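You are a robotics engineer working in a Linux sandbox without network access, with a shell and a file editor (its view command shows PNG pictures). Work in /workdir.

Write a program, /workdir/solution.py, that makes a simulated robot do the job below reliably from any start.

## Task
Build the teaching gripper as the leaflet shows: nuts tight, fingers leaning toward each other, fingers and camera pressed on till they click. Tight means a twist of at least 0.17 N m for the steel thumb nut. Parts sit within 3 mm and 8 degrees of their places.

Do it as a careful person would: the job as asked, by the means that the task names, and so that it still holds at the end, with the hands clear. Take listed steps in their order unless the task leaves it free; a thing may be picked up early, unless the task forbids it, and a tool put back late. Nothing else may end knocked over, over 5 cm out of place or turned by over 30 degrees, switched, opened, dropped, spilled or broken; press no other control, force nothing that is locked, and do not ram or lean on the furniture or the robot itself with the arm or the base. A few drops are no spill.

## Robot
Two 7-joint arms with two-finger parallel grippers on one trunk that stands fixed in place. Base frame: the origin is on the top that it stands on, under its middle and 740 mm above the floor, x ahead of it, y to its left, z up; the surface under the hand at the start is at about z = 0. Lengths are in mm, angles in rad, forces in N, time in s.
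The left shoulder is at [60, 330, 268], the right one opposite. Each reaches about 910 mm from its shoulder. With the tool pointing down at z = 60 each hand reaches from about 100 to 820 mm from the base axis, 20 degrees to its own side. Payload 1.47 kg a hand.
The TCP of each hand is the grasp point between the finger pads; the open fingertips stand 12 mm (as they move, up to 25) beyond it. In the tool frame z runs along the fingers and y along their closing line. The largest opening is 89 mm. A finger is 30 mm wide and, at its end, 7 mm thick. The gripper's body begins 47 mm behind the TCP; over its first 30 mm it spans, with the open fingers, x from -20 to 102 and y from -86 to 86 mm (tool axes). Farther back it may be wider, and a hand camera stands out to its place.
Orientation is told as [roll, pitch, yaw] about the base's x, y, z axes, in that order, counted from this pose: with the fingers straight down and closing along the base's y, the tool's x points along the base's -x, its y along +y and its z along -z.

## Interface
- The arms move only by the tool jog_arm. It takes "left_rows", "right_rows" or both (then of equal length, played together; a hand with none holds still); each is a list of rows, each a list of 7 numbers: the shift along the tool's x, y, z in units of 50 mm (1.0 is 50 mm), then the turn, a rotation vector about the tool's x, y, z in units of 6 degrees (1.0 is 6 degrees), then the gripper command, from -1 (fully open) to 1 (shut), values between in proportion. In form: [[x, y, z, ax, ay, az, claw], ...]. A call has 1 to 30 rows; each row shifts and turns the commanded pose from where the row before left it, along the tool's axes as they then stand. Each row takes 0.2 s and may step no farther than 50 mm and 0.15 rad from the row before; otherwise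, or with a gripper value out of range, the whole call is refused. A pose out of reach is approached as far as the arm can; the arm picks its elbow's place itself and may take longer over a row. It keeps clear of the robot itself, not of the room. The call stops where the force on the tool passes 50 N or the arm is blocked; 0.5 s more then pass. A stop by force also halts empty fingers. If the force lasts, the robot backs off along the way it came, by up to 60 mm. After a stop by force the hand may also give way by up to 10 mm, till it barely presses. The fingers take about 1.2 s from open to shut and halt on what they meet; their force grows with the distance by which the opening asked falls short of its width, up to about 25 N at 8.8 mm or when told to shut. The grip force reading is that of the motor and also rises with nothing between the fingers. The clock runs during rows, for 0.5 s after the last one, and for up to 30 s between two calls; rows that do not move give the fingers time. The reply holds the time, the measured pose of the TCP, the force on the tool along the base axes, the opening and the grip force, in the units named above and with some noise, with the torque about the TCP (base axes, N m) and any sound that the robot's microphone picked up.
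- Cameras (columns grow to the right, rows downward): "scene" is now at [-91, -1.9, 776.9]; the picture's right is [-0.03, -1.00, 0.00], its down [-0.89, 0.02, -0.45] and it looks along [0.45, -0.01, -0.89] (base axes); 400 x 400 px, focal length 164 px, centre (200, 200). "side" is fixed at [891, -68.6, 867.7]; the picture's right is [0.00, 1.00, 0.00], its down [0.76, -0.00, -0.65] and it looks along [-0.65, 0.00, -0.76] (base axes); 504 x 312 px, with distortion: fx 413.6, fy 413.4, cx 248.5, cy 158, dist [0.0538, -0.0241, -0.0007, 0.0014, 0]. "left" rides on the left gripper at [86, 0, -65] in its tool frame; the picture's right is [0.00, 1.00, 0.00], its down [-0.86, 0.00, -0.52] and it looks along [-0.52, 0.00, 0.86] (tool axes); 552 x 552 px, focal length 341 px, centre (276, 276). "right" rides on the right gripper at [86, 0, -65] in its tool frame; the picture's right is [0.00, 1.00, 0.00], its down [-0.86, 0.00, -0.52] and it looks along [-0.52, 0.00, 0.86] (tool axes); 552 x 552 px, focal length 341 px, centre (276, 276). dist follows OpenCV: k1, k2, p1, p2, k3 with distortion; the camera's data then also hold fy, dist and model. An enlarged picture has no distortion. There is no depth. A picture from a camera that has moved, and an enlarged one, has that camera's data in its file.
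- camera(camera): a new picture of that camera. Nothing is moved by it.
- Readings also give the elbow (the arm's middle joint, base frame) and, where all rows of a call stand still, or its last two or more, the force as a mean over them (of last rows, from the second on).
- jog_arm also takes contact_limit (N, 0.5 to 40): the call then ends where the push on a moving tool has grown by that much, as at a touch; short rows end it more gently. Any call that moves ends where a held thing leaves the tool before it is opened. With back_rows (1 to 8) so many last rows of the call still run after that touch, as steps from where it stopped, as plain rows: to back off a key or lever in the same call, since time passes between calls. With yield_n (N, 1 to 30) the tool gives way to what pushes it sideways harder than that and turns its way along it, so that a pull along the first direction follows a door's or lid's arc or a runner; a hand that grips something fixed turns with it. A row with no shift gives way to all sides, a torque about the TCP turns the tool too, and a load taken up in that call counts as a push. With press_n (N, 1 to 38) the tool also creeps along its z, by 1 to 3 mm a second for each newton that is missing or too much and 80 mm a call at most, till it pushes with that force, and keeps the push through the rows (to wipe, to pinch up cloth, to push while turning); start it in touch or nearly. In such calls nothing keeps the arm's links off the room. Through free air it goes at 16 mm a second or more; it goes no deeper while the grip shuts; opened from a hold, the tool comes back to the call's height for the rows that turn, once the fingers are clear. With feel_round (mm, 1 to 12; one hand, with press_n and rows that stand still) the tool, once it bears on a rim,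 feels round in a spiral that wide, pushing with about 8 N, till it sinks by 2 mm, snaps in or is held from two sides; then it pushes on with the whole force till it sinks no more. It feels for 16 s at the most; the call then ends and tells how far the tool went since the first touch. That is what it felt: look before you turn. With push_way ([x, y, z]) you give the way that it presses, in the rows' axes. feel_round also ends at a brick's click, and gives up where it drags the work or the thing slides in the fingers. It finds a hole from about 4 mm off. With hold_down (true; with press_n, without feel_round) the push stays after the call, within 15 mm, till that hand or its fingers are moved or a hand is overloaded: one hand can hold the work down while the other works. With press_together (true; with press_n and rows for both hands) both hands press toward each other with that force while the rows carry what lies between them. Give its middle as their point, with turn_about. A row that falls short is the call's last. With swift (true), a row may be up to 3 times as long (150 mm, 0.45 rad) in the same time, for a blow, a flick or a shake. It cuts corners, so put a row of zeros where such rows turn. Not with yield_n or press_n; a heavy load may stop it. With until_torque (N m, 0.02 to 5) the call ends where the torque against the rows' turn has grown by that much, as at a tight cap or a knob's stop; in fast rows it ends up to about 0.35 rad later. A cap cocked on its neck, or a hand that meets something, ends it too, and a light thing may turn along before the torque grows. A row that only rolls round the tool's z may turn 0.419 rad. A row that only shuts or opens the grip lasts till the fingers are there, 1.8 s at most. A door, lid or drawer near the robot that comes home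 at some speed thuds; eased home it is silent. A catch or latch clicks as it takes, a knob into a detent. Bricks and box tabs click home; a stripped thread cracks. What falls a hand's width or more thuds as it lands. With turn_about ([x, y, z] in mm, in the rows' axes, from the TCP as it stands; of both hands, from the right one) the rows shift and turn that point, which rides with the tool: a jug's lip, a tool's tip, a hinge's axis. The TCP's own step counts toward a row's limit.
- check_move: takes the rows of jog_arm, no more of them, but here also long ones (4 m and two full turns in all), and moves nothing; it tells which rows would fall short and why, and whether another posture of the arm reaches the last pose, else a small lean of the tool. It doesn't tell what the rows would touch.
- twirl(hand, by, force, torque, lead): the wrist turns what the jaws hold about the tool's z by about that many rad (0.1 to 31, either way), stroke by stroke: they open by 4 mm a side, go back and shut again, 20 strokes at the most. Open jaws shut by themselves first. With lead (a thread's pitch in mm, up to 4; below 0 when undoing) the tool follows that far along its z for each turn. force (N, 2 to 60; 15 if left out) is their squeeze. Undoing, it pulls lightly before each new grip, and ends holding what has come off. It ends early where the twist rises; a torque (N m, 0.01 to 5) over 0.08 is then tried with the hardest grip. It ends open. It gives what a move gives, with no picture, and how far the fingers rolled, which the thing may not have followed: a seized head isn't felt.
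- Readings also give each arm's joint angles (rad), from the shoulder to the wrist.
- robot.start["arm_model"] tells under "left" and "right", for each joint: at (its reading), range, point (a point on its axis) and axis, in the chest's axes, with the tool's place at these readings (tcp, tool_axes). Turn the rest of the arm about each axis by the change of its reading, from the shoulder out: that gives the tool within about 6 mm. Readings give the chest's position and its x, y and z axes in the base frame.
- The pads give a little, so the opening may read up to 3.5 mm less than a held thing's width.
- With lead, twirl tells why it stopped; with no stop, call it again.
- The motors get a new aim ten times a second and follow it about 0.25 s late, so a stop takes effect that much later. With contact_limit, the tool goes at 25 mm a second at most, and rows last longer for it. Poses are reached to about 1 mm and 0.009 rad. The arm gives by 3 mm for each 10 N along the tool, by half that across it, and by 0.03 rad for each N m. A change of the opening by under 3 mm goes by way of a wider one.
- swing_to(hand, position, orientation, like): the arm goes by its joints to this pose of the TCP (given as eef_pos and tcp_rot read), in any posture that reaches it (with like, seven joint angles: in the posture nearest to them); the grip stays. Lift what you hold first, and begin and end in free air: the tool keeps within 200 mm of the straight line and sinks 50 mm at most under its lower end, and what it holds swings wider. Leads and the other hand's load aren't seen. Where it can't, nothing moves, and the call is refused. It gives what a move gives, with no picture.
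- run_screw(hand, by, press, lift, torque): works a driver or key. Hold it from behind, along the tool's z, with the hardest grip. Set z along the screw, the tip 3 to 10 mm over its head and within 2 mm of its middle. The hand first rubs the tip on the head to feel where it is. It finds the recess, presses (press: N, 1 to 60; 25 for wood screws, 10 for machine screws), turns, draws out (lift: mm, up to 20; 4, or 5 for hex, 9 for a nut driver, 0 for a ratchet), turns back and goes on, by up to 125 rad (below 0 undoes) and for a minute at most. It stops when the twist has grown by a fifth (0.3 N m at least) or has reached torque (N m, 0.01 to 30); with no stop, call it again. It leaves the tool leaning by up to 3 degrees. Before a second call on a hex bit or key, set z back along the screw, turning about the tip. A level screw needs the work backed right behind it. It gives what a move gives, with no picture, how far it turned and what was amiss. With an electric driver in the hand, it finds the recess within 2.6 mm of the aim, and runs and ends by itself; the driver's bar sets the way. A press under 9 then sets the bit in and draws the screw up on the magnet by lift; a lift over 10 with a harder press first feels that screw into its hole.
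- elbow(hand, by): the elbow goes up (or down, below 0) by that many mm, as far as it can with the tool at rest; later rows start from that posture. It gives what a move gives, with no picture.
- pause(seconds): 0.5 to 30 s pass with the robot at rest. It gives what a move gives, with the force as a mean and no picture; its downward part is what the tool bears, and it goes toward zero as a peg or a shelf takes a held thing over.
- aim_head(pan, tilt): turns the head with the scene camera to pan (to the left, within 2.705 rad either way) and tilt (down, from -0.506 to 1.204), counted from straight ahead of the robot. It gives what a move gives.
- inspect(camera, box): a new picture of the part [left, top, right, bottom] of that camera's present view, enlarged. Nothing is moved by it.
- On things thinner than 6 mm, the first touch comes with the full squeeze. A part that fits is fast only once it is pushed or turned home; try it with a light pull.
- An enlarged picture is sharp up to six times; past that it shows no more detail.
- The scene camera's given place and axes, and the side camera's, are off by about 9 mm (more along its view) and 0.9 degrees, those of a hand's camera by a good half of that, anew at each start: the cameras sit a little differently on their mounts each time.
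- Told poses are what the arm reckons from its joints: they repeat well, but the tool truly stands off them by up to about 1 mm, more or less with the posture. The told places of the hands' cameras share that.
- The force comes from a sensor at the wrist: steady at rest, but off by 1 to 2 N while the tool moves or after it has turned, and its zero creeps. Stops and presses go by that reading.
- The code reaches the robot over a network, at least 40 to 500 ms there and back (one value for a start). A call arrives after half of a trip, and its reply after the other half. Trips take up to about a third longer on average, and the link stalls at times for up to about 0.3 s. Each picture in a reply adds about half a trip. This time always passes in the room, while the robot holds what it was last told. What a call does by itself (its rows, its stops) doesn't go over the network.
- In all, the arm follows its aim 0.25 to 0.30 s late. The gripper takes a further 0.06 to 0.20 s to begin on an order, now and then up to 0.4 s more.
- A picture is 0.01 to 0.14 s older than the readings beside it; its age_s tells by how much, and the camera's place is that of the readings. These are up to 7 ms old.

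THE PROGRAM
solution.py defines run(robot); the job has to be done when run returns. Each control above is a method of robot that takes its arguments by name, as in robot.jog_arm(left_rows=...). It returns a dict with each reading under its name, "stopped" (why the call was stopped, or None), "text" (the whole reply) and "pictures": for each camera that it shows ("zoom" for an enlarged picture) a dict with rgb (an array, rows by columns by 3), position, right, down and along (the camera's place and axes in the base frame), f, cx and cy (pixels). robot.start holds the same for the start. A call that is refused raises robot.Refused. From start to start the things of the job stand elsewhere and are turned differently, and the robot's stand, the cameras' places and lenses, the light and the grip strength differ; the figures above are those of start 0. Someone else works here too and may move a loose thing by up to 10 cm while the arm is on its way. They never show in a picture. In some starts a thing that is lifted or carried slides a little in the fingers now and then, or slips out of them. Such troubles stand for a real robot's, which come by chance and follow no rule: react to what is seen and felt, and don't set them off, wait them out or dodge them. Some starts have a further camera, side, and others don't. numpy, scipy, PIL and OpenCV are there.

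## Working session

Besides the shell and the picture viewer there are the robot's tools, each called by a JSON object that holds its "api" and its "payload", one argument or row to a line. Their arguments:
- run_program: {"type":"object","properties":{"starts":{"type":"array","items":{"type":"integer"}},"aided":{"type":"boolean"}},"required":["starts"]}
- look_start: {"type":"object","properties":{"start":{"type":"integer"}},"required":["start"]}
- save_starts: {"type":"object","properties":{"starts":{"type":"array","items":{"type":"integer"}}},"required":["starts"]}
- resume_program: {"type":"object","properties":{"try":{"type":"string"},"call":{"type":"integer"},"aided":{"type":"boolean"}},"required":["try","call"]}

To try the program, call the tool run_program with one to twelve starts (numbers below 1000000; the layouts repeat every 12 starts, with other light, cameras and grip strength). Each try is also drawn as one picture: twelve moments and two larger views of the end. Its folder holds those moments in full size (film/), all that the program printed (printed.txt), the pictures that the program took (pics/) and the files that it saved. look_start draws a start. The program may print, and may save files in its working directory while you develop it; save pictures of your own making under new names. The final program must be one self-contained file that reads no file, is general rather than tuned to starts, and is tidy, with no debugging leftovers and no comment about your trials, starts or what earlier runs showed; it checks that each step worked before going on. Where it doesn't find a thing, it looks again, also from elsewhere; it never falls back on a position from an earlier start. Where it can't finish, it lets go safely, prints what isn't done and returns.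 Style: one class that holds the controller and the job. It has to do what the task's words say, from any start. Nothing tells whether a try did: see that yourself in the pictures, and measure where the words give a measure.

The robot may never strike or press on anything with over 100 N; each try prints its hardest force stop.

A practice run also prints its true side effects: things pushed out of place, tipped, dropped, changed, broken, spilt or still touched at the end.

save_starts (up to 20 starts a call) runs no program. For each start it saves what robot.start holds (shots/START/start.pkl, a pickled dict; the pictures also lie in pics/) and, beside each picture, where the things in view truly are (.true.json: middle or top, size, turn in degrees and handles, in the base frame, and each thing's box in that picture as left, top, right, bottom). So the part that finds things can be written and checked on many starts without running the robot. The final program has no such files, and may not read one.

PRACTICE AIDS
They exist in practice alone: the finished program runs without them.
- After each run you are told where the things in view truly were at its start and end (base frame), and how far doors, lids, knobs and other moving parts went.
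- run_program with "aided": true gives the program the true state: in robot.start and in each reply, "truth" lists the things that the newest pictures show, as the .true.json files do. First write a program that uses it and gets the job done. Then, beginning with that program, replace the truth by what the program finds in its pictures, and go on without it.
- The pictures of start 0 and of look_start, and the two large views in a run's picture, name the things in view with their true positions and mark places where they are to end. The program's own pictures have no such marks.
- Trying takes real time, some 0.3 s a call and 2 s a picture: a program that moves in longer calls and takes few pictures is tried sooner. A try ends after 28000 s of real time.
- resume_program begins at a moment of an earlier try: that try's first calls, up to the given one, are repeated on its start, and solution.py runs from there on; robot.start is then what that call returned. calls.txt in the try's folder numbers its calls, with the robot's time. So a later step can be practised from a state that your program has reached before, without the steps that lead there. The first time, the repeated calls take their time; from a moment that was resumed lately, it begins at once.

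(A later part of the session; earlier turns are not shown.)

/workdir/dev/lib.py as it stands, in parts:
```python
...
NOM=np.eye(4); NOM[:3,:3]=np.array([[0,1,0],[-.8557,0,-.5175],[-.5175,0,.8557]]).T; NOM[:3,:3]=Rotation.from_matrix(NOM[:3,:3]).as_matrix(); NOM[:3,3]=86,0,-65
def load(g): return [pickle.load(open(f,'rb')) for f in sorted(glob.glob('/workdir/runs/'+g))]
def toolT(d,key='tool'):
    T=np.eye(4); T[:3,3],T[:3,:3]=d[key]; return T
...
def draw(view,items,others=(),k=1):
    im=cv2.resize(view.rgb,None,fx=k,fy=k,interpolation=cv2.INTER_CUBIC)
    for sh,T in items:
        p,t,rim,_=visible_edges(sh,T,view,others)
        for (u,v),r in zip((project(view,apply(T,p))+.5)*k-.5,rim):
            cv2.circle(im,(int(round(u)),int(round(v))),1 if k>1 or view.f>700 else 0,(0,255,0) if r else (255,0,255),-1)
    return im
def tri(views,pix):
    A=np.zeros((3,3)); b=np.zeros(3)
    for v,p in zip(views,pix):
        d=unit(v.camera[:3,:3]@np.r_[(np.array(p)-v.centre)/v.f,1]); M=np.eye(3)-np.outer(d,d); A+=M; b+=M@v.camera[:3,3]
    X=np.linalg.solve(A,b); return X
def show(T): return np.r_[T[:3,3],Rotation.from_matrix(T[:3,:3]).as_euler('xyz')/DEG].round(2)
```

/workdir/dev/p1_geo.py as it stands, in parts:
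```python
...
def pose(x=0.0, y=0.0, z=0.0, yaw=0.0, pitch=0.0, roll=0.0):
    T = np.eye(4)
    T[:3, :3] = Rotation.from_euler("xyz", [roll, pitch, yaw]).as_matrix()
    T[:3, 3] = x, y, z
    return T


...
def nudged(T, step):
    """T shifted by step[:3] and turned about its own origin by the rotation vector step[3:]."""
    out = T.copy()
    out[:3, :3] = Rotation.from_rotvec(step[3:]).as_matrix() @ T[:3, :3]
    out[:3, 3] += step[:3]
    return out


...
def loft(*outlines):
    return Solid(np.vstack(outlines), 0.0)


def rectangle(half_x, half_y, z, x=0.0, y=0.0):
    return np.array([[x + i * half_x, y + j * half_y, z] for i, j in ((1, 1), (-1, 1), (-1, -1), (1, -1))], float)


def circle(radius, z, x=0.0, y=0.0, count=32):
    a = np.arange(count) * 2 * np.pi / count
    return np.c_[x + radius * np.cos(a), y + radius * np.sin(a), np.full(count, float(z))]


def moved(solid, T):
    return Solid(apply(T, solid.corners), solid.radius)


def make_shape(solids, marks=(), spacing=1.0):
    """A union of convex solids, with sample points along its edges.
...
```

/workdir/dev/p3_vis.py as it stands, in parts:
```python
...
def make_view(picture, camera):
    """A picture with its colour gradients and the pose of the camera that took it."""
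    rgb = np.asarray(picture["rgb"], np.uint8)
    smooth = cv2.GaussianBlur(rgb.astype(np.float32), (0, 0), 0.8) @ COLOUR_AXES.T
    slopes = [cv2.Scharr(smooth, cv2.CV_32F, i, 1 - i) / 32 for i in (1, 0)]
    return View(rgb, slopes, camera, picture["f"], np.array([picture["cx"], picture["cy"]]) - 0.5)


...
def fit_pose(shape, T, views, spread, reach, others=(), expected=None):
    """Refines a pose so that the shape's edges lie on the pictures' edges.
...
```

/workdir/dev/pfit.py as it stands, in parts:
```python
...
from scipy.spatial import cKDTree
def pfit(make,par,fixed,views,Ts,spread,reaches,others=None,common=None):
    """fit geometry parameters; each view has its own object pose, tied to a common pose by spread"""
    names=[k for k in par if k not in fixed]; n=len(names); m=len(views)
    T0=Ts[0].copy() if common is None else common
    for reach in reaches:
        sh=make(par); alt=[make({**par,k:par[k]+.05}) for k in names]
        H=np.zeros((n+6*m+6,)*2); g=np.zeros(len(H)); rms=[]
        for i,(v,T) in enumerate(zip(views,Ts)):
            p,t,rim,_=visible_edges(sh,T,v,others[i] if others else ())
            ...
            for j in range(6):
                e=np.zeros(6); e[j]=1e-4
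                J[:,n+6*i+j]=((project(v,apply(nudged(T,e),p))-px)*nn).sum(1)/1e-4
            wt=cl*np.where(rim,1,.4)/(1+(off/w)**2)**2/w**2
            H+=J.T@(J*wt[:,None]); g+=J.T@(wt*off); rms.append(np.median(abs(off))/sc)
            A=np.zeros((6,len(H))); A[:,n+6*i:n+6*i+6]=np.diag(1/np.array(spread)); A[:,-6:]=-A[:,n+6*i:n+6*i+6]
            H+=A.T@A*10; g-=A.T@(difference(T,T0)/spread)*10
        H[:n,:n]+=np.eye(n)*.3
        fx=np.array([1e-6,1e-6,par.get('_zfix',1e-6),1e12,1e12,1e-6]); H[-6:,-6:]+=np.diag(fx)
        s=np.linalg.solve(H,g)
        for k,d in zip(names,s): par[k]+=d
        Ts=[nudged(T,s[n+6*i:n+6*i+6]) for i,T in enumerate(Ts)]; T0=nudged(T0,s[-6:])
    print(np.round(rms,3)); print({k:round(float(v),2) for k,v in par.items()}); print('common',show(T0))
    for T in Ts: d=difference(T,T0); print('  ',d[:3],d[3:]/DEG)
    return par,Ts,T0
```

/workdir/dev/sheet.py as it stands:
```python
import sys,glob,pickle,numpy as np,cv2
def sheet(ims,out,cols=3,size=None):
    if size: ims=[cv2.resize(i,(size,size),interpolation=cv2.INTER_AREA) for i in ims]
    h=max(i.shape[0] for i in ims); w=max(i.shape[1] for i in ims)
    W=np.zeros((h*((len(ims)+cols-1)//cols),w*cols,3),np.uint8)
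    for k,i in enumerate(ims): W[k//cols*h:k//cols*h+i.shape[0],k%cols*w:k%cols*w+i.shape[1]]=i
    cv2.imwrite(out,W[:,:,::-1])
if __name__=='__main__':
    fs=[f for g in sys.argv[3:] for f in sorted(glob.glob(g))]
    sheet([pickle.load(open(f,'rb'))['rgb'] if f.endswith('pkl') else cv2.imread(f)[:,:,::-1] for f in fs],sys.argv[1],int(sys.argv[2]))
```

```bash
cd /workdir && sed -i '1a os.environ["OMP_NUM_THREADS"]="1"; os.environ["OPENBLAS_NUM_THREADS"]="1"' dev/lib.py && cat > dev/fit_parts.py <<'EOF'
exec(open('/workdir/dev/pfit.py').read())
HE={h:nudged(NOM,np.load(f'/workdir/dev/he0_{h}.npy')[:6]) for h in ('left','right')}
def G(q): return type('g',(),q)
def finger(q):
    g=G(q)
    return make_shape([box(-g.bx,g.bx,-g.by,g.by,0,g.bh,.6),loft(rectangle(g.wx,g.wy,g.bh),rectangle(g.wx,g.uy,g.uh,0,g.uc)),
      loft(rectangle(g.tx,g.ty,g.uh,0,g.tc),rectangle(g.tx,g.ty,68-g.ch,0,g.tc),rectangle(g.tx-g.c,g.ty-g.c,68,0,g.tc))])
def camera(q):
    g=G(q)
    return make_shape([box(-g.bx,g.bx,-g.by,g.by,0,g.bh,.8),loft(circle(g.r,g.bh,g.cx,g.cy),circle(g.r,g.h,g.cx,g.cy))],[(circle(g.r2,g.h,g.cx,g.cy),1)])
def tip(q):
    g=G(q); return make_shape([box(-g.bx,g.bx,-g.by,g.by,0,g.bh,.8)])
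def ring(q):
    g=G(q); return make_shape([loft(circle(g.r,0,count=48),circle(g.r,g.h,count=48))],[(circle(g.r2,g.h),1)])
def rack(q):
    g=G(q)
    S=[box(g.x0,g.x1,-g.a,g.y1,0,g.h,.4),box(g.x1,g.ax,-g.a,g.a,0,g.h,.4),box(-g.p,g.p,-g.p,g.p,g.h-1,g.ph,.4),
       loft(rectangle(g.t,g.t,g.ph),rectangle(g.t,g.t,g.th-g.ch),rectangle(g.t2,g.t2,g.th))]
    for i in range(9):
        y=g.ty+i*g.pitch
        o=lambda w,w2,x,z:np.array([[g.x1,y-w,z],[g.x1,y+w,z],[x,y+w2,z],[x,y-w2,z]])
        S.append(loft(o(g.v,g.v2,g.tx2,0),o(g.w,g.w2,g.tx,g.tc),o(g.w,g.w2,g.tx,g.h-g.tc),o(g.v,g.v2,g.tx2,g.h)))
    return make_shape(S)
def pinion(q):
    g=G(q)
    o=lambda w,w2,x,z:np.array([[14,-w,z],[14,w,z],[x,w2,z],[x,-w2,z]])
    t=loft(o(g.v,g.v2,g.tx2,0),o(g.w,g.w2,g.tx,g.tc),o(g.w,g.w2,g.tx,g.h-g.tc),o(g.v,g.v2,g.tx2,g.h))
    return make_shape([loft(circle(g.r,0,count=56),circle(g.r,g.h,count=56))]+[moved(t,pose(yaw=i*2*np.pi/14)) for i in range(14)],[(circle(g.r2,g.h),1)])
def cover(q):
    g=G(q)
    return make_shape([box(-g.W,g.W,-106,106,0,g.h)],[(circle(g.r,g.h,i*g.sx,j*g.sy),1) for i in (1,-1) for j in (1,-1)]+[(rectangle(g.ax,g.ay,g.h,0,j*g.ac),1) for j in (1,-1)],spacing=1.5)
def at(c,yaw,off,z=0): return pose(c[0],c[1],z,yaw*DEG)@pose(*off)
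J={'finger':(finger,'005*/*_finger.pkl',dict(bx=11,by=11,bh=18,wx=10.5,wy=10.5,uy=7,uh=50,uc=14,tx=7.5,ty=4.5,tc=14,ch=1.5,c=1),at((370,154),26,(0,-5))),
'camera':(camera,'005*/shot_01[5789]_camera.pkl',dict(bx=12,by=21,bh=22,r=7.5,h=30,cx=0,cy=0,r2=6),None),
'tip':(tip,'005*/*_tip.pkl',dict(bx=11.5,by=8.5,bh=24),at((210,5),13,(0,0))),
'nut':(ring,'006*/*_nut.pkl',dict(r=12,h=16,r2=3.5),at((318,-266),0,(0,0))),
'spacer':(ring,'006*/*_spacer.pkl',dict(r=8,h=13,r2=3.5),at((207,-229),0,(0,0))),
'rack':(rack,'005*/*_rack.pkl',dict(x0=-34,x1=-21.5,a=8,ax=8,y1=80,h=12,p=8,ph=26,t=6,th=40,ch=1.5,t2=4.8,ty=14,pitch=7.854,w=2.8,w2=.5,v=1.3,v2=.3,tx=-15.5,tx2=-15.7,tc=2),at((337,283),15,(13,-36))),
'pinion':(pinion,'005*/*_pinion.pkl',dict(r=14.4,h=12,w=2.3,w2=.6,v=1,v2=.3,tx=20,tx2=19.9,tc=2,r2=4.5),at((236,118),-108+90,(0,0))),
'cover':(cover,'006*/*_cover.pkl',dict(W=40,h=5,r=4,sx=27,sy=93,ax=10,ay=24.5,ac=49),at((469,-313),-3,(0,0),16))}
ims=[]
for n in sys.argv[1:]:
    make,g,par,T=J[n]; D=load(g); V=[make_view(d,toolT(d)@HE[d['hand']]) for d in D]
    if n=='camera':
        c=tri(V[1:3],[(343,329),(347,385)]); print(c); T=at(c,-100,(0,0))
    print('==',n)
    f=max((fit_pose(make(par),T@pose(yaw=a*DEG),V,[2,2,.5,.001,.001,.1],2) for a in ((0,6,13,19) if n=='pinion' else (0,))),key=lambda f:f.score); print(show(f.pose),f.score)
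    par,Ts,T0=pfit(make,par,[],V,[f.pose]*len(V),[.3,.3,.3,.002,.002,.002],[1.5,1,1,.7,.5,.3,.3,.2,.2])
    ims+=[draw(V[i],[(make(par),Ts[i])]) for i in (1,2)]
sheet(ims,'/workdir/pics/a.png',4,450)
EOF
time python3 dev/fit_parts.py finger camera tip nut spacer rack pinion cover | grep -v '^   '
```

```text
== finger
[371.95 149.44   0.32   0.01  -0.    24.88] 0.3396167879919905
[0.039 0.035 0.037 0.058 0.074]
{'bx': 10.94, 'by': 11.99, 'bh': 19.69, 'wx': 10.06, 'wy': 11.04, 'uy': 7.04, 'uh': 49.99, 'uc': 12.93, 'tx': 7.05, 'ty': 4.03, 'tc': 12.92, 'ch': 1.53, 'c': 1.0}
common [371.67 150.31   0.98   0.01  -0.    25.7 ]
[397.548  93.935  30.802]
== camera
[ 397.54   93.93    0.63   -0.     -0.   -102.49] 0.6881524045099069
[0.035 0.041 0.069 0.061]
{'bx': 12.01, 'by': 21.03, 'bh': 22.11, 'r': 7.63, 'h': 30.19, 'cx': -0.02, 'cy': 0.07, 'r2': 5.99}
common [ 397.32   93.8     0.49   -0.     -0.   -102.52]
== tip
[209.33   4.99   0.65  -0.     0.    13.05] 0.7784691699156666
[0.03  0.024 0.022]
{'bx': 11.52, 'by': 8.53, 'bh': 24.07}
common [209.64   5.06   0.7   -0.     0.    13.05]
== nut
[ 317.62 -266.23    0.07    0.      0.     -0.25] 0.5752622866920639
[0.129 0.196 0.204]
{'r': 12.24, 'h': 15.09, 'r2': 3.59}
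common [ 317.76 -266.09    0.99    0.      0.     12.25]
== spacer
[ 207.32 -229.43   -0.28   -0.     -0.     -0.24] 0.8288784937208186
[0.039 0.036 0.03 ]
{'r': 7.99, 'h': 12.66, 'r2': 3.59}
common [ 207.23 -229.36    0.07   -0.     -0.     13.39]
== rack
[359.87 253.     0.67   0.     0.    14.9 ] 0.42397194814603434
[0.158 0.123 0.082 0.081 0.108]
{'x0': -34.03, 'x1': -20.7, 'a': 7.98, 'ax': 7.88, 'y1': 80.08, 'h': 11.56, 'p': 8.14, 'ph': 25.06, 't': 6.05, 'th': 39.91, 'ch': 1.54, 't2': 5.04, 'ty': 15.29, 'pitch': 7.6, 'w': 2.86, 'w2': 0.12, 'v': 1.74, 'v2': 0.3, 'tx': -15.08, 'tx2': -15.2, 'tc': 1.39}
common [359.64 252.4    1.13   0.     0.    15.27]
== pinion
[236.89 118.03   0.43  -0.     0.     7.26] 0.5025916410057208
[0.05  0.061 0.089]
{'r': 14.42, 'h': 11.99, 'w': 1.05, 'w2': 0.4, 'v': 0.77, 'v2': 0.37, 'tx': 19.94, 'tx2': 19.86, 'tc': -0.1, 'r2': 4.55}
common [236.84 117.92   0.88  -0.     0.     7.37]
== cover
[ 469.24 -312.8    16.17    0.      0.     -3.37] 0.8767884439965791
[0.081 0.077 0.078 0.074 0.081]
{'W': 40.0, 'h': 4.74, 'r': 4.0, 'sx': 27.04, 'sy': 93.07, 'ax': 10.0, 'ay': 25.06, 'ac': 50.05}
common [ 469.25 -312.83   16.39    0.      0.     -3.37]
real	0m20.256s
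user	0m20.061s
sys	0m0.176s
```

View /workdir/pics/a.png

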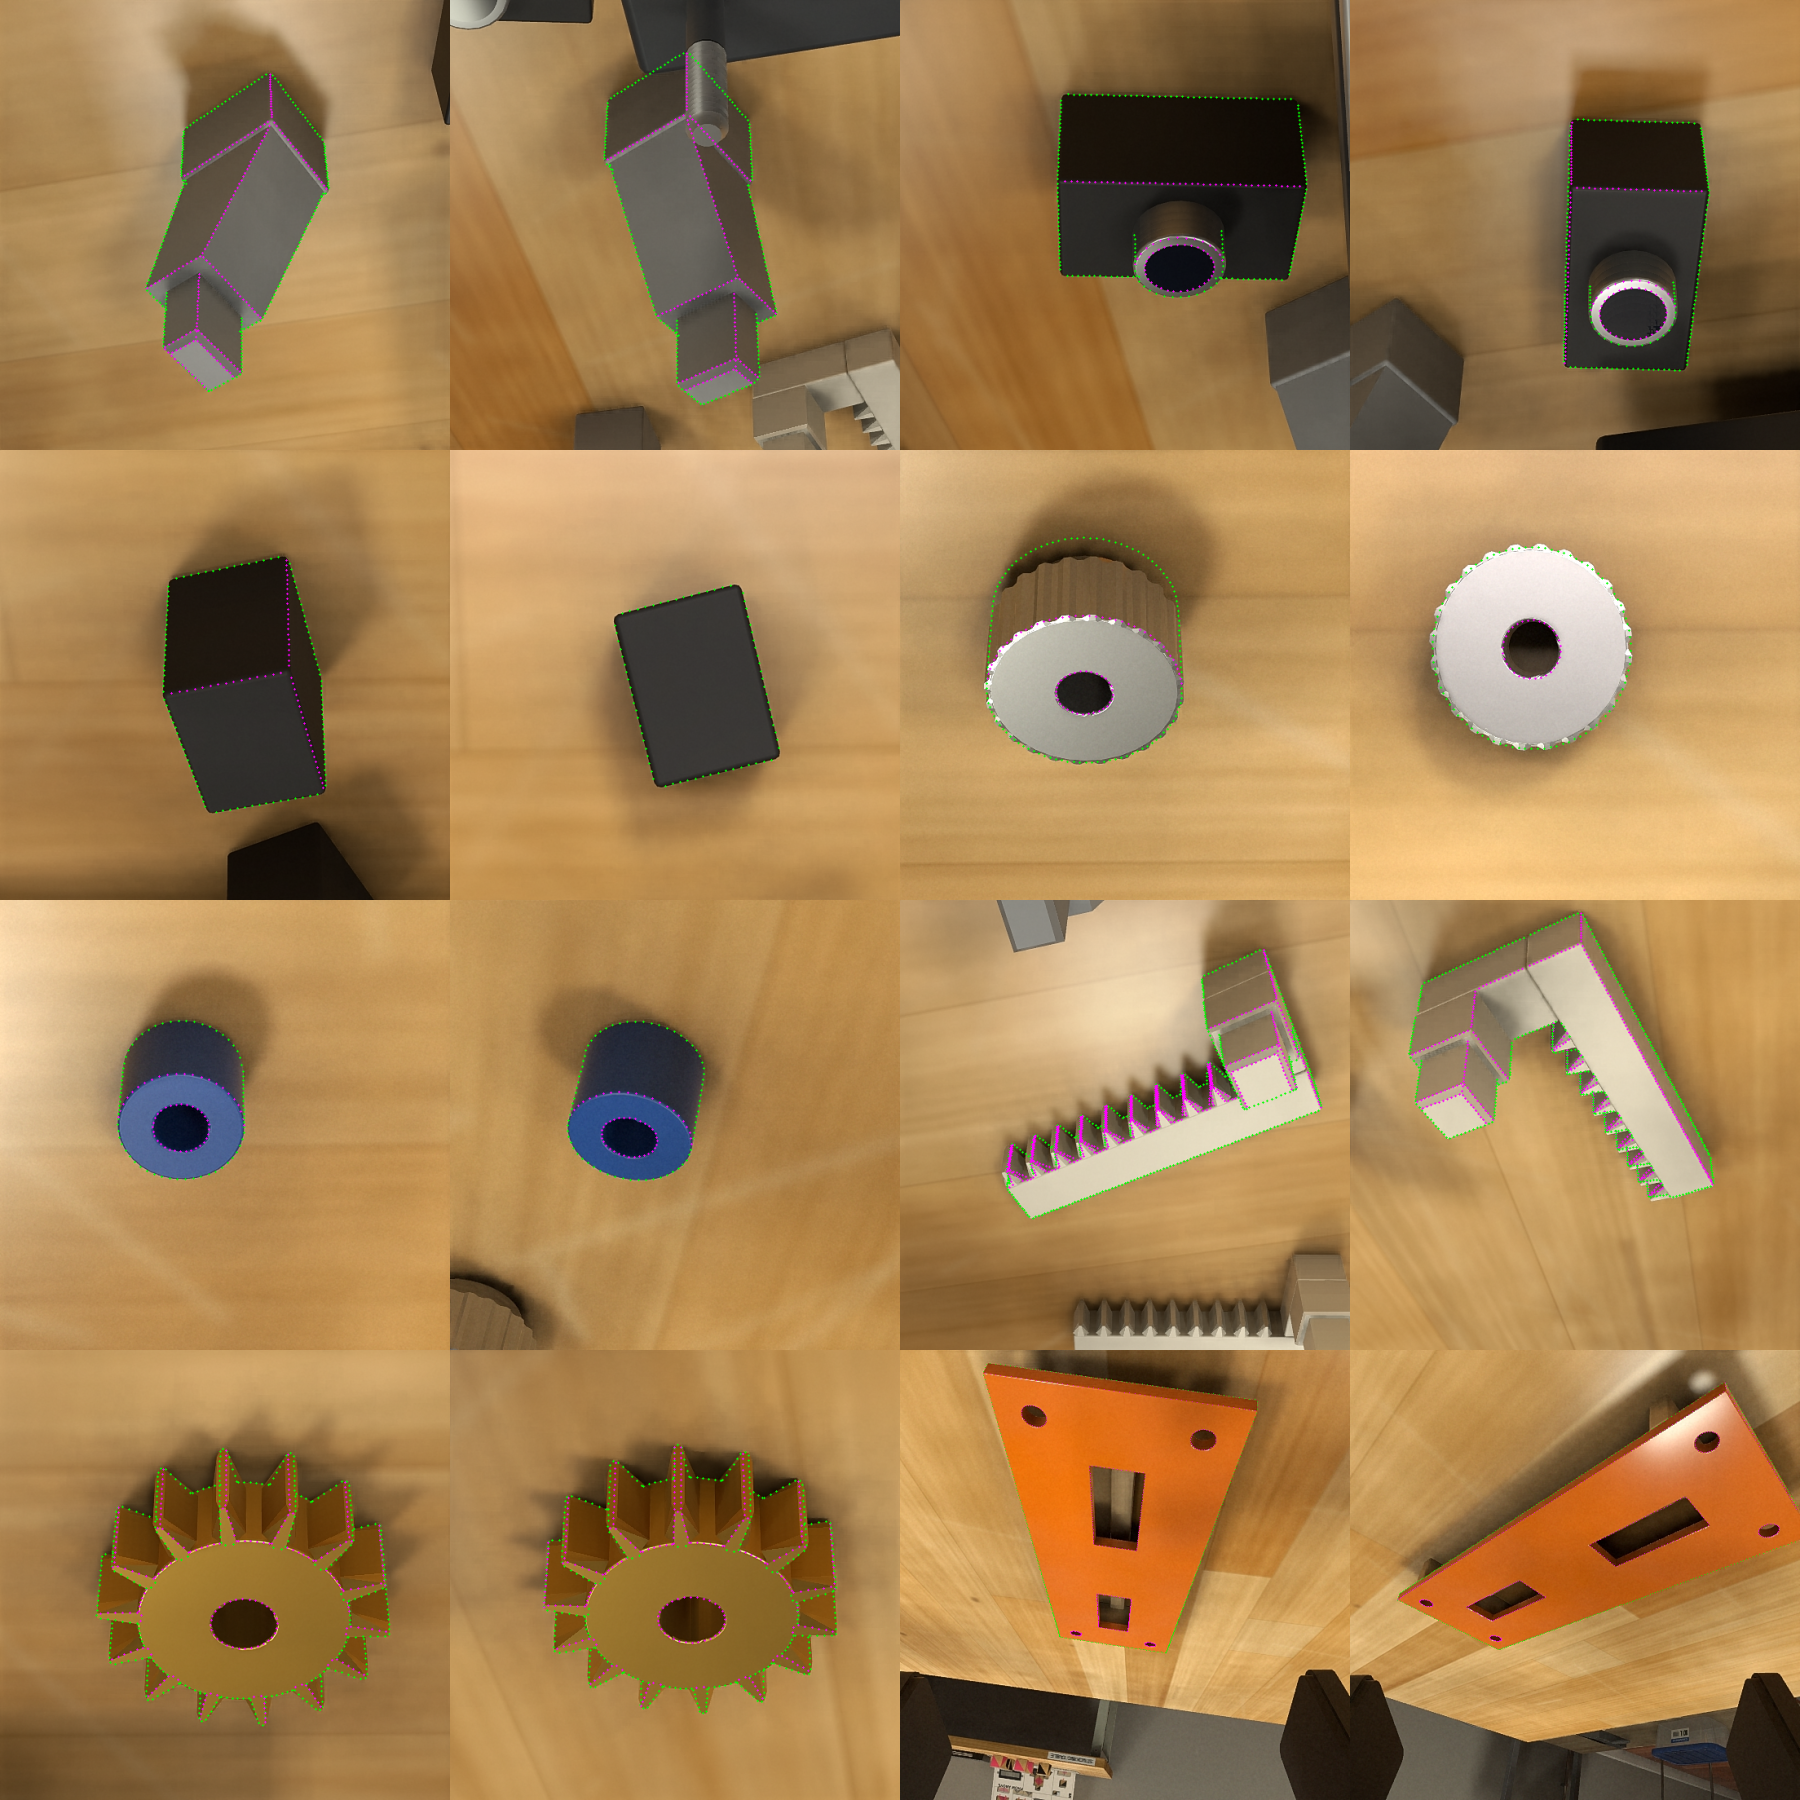

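```bash
cd /workdir && python3 - <<'EOF'
s=open('dev/fit_parts.py').read()
s=s.replace("def rack(q):","""def nut(q):
    g=G(q); return make_shape([loft(circle(g.r,g.z0,count=48),circle(g.r,g.h-.7,count=48),circle(g.rt,g.h,count=48))],[(circle(g.r2,g.h),1)])
def rack(q):""")
s=s.replace("(ring,'006*/*_nut.pkl',dict(r=12,h=16,r2=3.5)","(nut,'006*/*_nut.pkl',dict(r=12.3,h=16,r2=3.6,z0=4,rt=11.6)")
s=s.replace("x1=-21.5,","x1=-20.6,").replace("ph=26","ph=25").replace("ty=14,pitch","ty=14.66,pitch").replace("tx=-15.5,tx2=-15.7","tx=-15,tx2=-15.1").replace("w=2.8,w2=.5,v=1.3","w=3.1,w2=.7,v=1.5")
s=s.replace("w=2.3,w2=.6,v=1,v2=.3,tx=20,tx2=19.9,tc=2","w=2.5,w2=.7,v=1.1,v2=.35,tx=20,tx2=19.95,tc=1.5")
s=s.replace("[1.5,1,1,.7,.5,.3,.3,.2,.2]","[.5,.3,.3,.2,.2,.15,.15,.15]").replace("[2,2,.5,.001","[2,2,1.5,.001")
s=s.replace("for i in (1,2)]","for i in ((1,4) if n=='rack' else (0,1))]").replace(",4,450)",",3)")
open('dev/fit_parts.py','w').write(s)
EOF
python3 dev/fit_parts.py nut rack pinion | grep -v '^   '
cat > /tmp/a.py <<'EOF'
exec(open('/workdir/dev/lib.py').read())
D=load('005*/*_hand.pkl'); print([d['opening'] for d in D])
g=lambda im:(255*(im/255.)**.5).astype(np.uint8)
sheet([cv2.resize(g(D[i]['rgb'][290:]),None,fx=3,fy=3,interpolation=cv2.INTER_CUBIC) for i in (0,2)],'/workdir/pics/b.png',1)
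EOF
python3 /tmp/a.py
```

```text
== nut
[ 317.78 -266.12    0.28   -0.     -0.     -1.88] 0.5946814427828554
[0.124 0.084 0.151]
{'r': 12.33, 'h': 15.74, 'r2': 3.58, 'z0': 4.29, 'rt': 11.69}
common [ 317.81 -266.07    0.46   -0.     -0.     -3.09]
== rack
[359.78 252.33   0.9    0.     0.    15.32] 0.5068144483372723
[0.298 0.105 0.073 0.1   0.12 ]
{'x0': -34.07, 'x1': -20.75, 'a': 7.98, 'ax': 7.85, 'y1': 80.12, 'h': 11.59, 'p': 8.15, 'ph': 25.04, 't': 6.06, 'th': 39.92, 'ch': 1.52, 't2': 5.03, 'ty': 15.0, 'pitch': 7.74, 'w': 2.7, 'w2': 0.84, 'v': 1.35, 'v2': 0.42, 'tx': -15.27, 'tx2': -15.23, 'tc': 1.04}
common [359.86 252.43   1.07   0.     0.    15.25]
== pinion
[237.   117.91   1.14  -0.    -0.   -18.28] 0.5685510303363962
[0.032 0.028 0.026]
{'r': 14.38, 'h': 12.15, 'w': 2.4, 'w2': 0.83, 'v': 1.07, 'v2': 0.39, 'tx': 19.89, 'tx2': 19.89, 'tc': 1.6, 'r2': 4.6}
common [236.81 117.91   0.86  -0.    -0.   -18.34]
[88.8, 66.7, 44.8, 21.9, 12.7, 0.0]
```

View /workdir/pics/a.png

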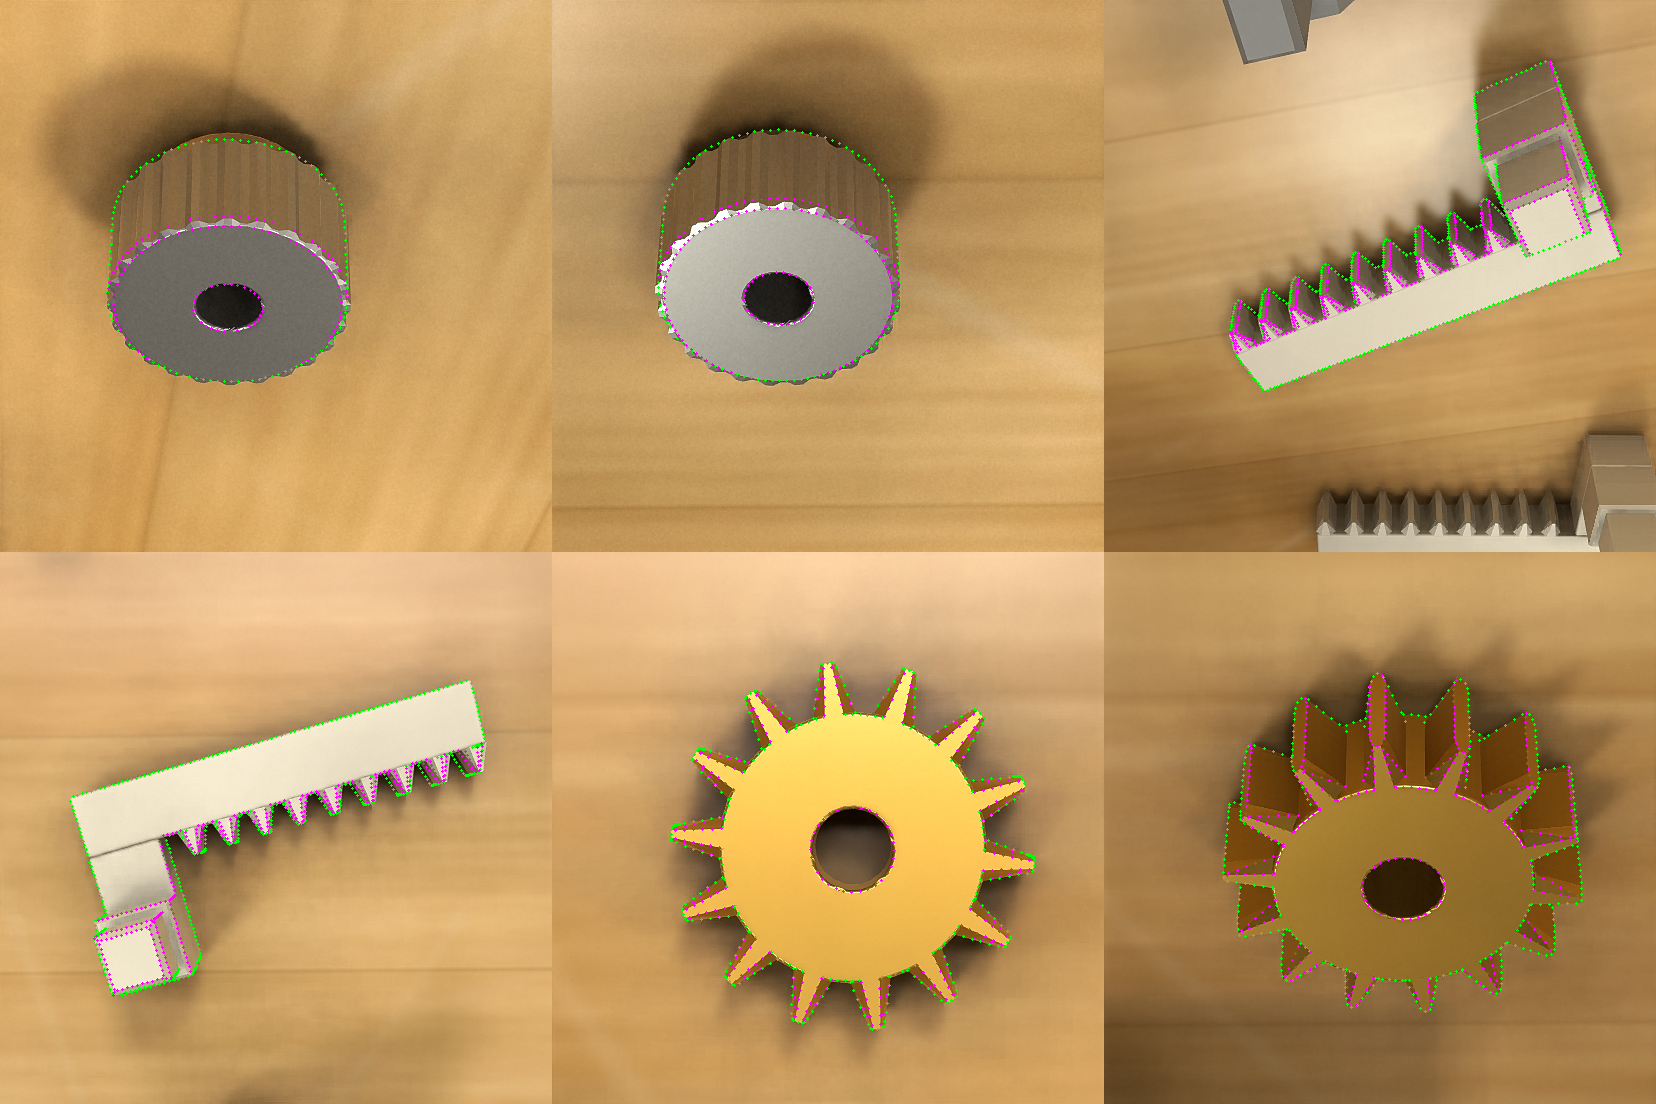

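View /workdir/pics/b.png

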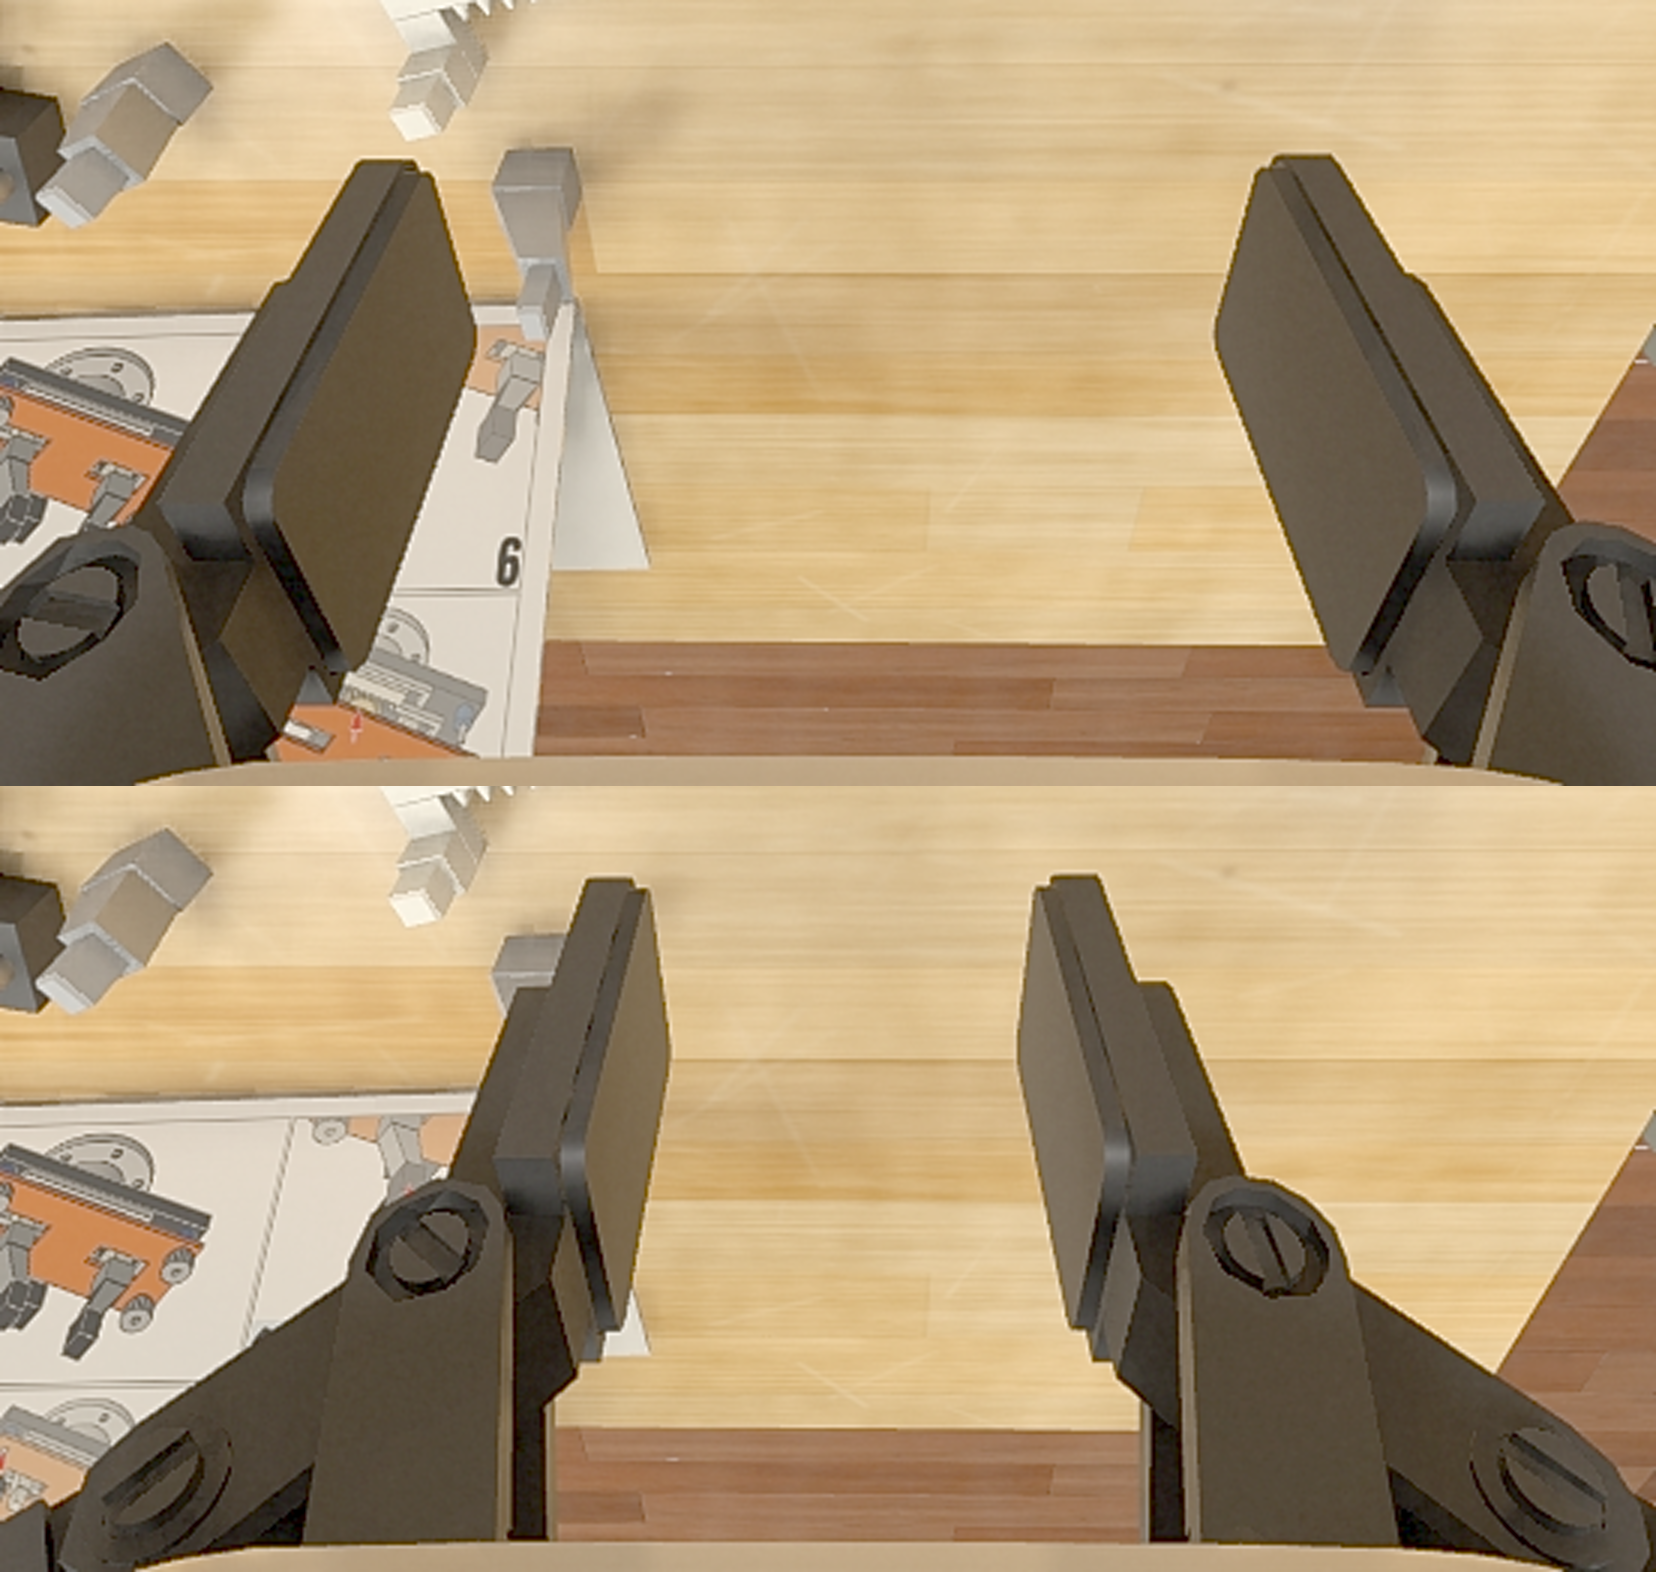

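```bash
cd /workdir && cat > dev/fit_jaw.py <<'EOF'
exec(open('/workdir/dev/pfit.py').read())
HE={h:nudged(NOM,np.load(f'/workdir/dev/he0_{h}.npy')[:6]) for h in ('left','right')}
def tipz(w): return 25.4-55+np.sqrt(55**2-(w/2-9)**2)
def slab(hx,y0,y1,z0,z1,r):
    a=np.linspace(0,np.pi/2,5)
    return Solid(np.array([[i*(hx-r+r*np.cos(t)),y,(z0+z1)/2+k*((z1-z0)/2-r+r*np.sin(t))] for i in (1,-1) for k in (1,-1) for t in a for y in (y0,y1)]),0)
def mk(w):
  def make(q):
    g=type('g',(),q)
    S=[slab(g.px,g.y0,g.y1,g.pz0,g.pz1,g.pr),slab(g.bx,g.y1,g.y2,g.bz0,g.bz1,g.br),box(-g.rx,g.rx,g.y2-1,g.y3,-45,g.rz)]
    return make_shape([moved(s,pose(yaw=a)@pose(0,w/2,tipz(w))) for s in S for a in (0,np.pi)])
  return make
ims=[]
DD=load('005*/*_hand.pkl')+load('006*/*_hand.pkl')
for i in (0,1,2,3,6,8,9,10):
    d=DD[i]; w=d['opening']; print(d['hand'],w)
    par=dict(px=15,y0=0,y1=2,pz0=-39,pz1=-1,pr=2,bx=16,y2=7,bz0=-40,bz1=0,br=3,rx=8.5,y3=12,rz=-10)
    v=make_view(d,HE[d['hand']])
    link=make_shape([box(-16,16,s*(w/2+2),s*(w/2+30),-60,tipz(w)-41) for s in (1,-1)])
    par,Ts,T0=pfit(mk(w),par,['pr','br','rx','px','bx'],[v],[np.eye(4)],[1e-4]*3+[1e-6]*3,[1.5,1,.7,.5,.3,.3],others=[[(link,np.eye(4))]],fixall=True)
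    if i in (0,2,9): ims.append(draw(v._replace(rgb=(255*(v.rgb/255.)**.5).astype(np.uint8)),[(mk(w)(par),Ts[0])],[(link,np.eye(4))],k=3)[950:1600])
sheet(ims,'/workdir/pics/a.png',1)
EOF
sed -i 's/common=None):/common=None,fixall=False):/; s/H\[-6:,-6:\]+=np.diag(fx)/H[-6:,-6:]+=np.diag(fx)+fixall*np.eye(6)*1e14/' dev/pfit.py; python3 dev/fit_jaw.py | grep -v -e '^   ' -e common
```

```text
left 88.8
[0.15]
{'px': 15.0, 'y0': 0.34, 'y1': 2.19, 'pz0': -39.77, 'pz1': -2.3, 'pr': 2.0, 'bx': 16.0, 'y2': 7.15, 'bz0': -42.17, 'bz1': -1.95, 'br': 3.0, 'rx': 8.5, 'y3': 13.67, 'rz': -8.88}
left 66.7
[0.135]
{'px': 15.0, 'y0': 0.32, 'y1': 2.21, 'pz0': -39.58, 'pz1': -2.24, 'pr': 2.0, 'bx': 16.0, 'y2': 7.11, 'bz0': -41.11, 'bz1': -1.99, 'br': 3.0, 'rx': 8.5, 'y3': 13.77, 'rz': -9.51}
left 44.8
[0.177]
{'px': 15.0, 'y0': 0.24, 'y1': 2.18, 'pz0': -39.29, 'pz1': -2.34, 'pr': 2.0, 'bx': 16.0, 'y2': 7.03, 'bz0': -40.86, 'bz1': -1.79, 'br': 3.0, 'rx': 8.5, 'y3': 13.79, 'rz': -11.07}
left 21.9
[0.2]
{'px': 15.0, 'y0': 0.09, 'y1': 2.05, 'pz0': -39.17, 'pz1': -3.22, 'pr': 2.0, 'bx': 16.0, 'y2': 6.95, 'bz0': -40.16, 'bz1': -1.77, 'br': 3.0, 'rx': 8.5, 'y3': 13.79, 'rz': -11.1}
right 88.8
[0.11]
{'px': 15.0, 'y0': 0.28, 'y1': 2.1, 'pz0': -39.15, 'pz1': -1.65, 'pr': 2.0, 'bx': 16.0, 'y2': 7.07, 'bz0': -39.52, 'bz1': -1.37, 'br': 3.0, 'rx': 8.5, 'y3': 13.54, 'rz': -9.91}
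right 66.7
[0.125]
{'px': 15.0, 'y0': 0.3, 'y1': 2.16, 'pz0': -39.01, 'pz1': -1.59, 'pr': 2.0, 'bx': 16.0, 'y2': 7.1, 'bz0': -41.61, 'bz1': -1.33, 'br': 3.0, 'rx': 8.5, 'y3': 13.67, 'rz': -9.63}
right 44.8
[0.129]
{'px': 15.0, 'y0': 0.23, 'y1': 2.07, 'pz0': -38.76, 'pz1': -1.49, 'pr': 2.0, 'bx': 16.0, 'y2': 7.04, 'bz0': -41.01, 'bz1': -1.36, 'br': 3.0, 'rx': 8.5, 'y3': 13.73, 'rz': -12.05}
right 26.7
[0.143]
{'px': 15.0, 'y0': 0.27, 'y1': 2.13, 'pz0': -38.63, 'pz1': -1.17, 'pr': 2.0, 'bx': 16.0, 'y2': 7.08, 'bz0': -40.71, 'bz1': -1.29, 'br': 3.0, 'rx': 8.5, 'y3': 13.84, 'rz': -12.86}
```

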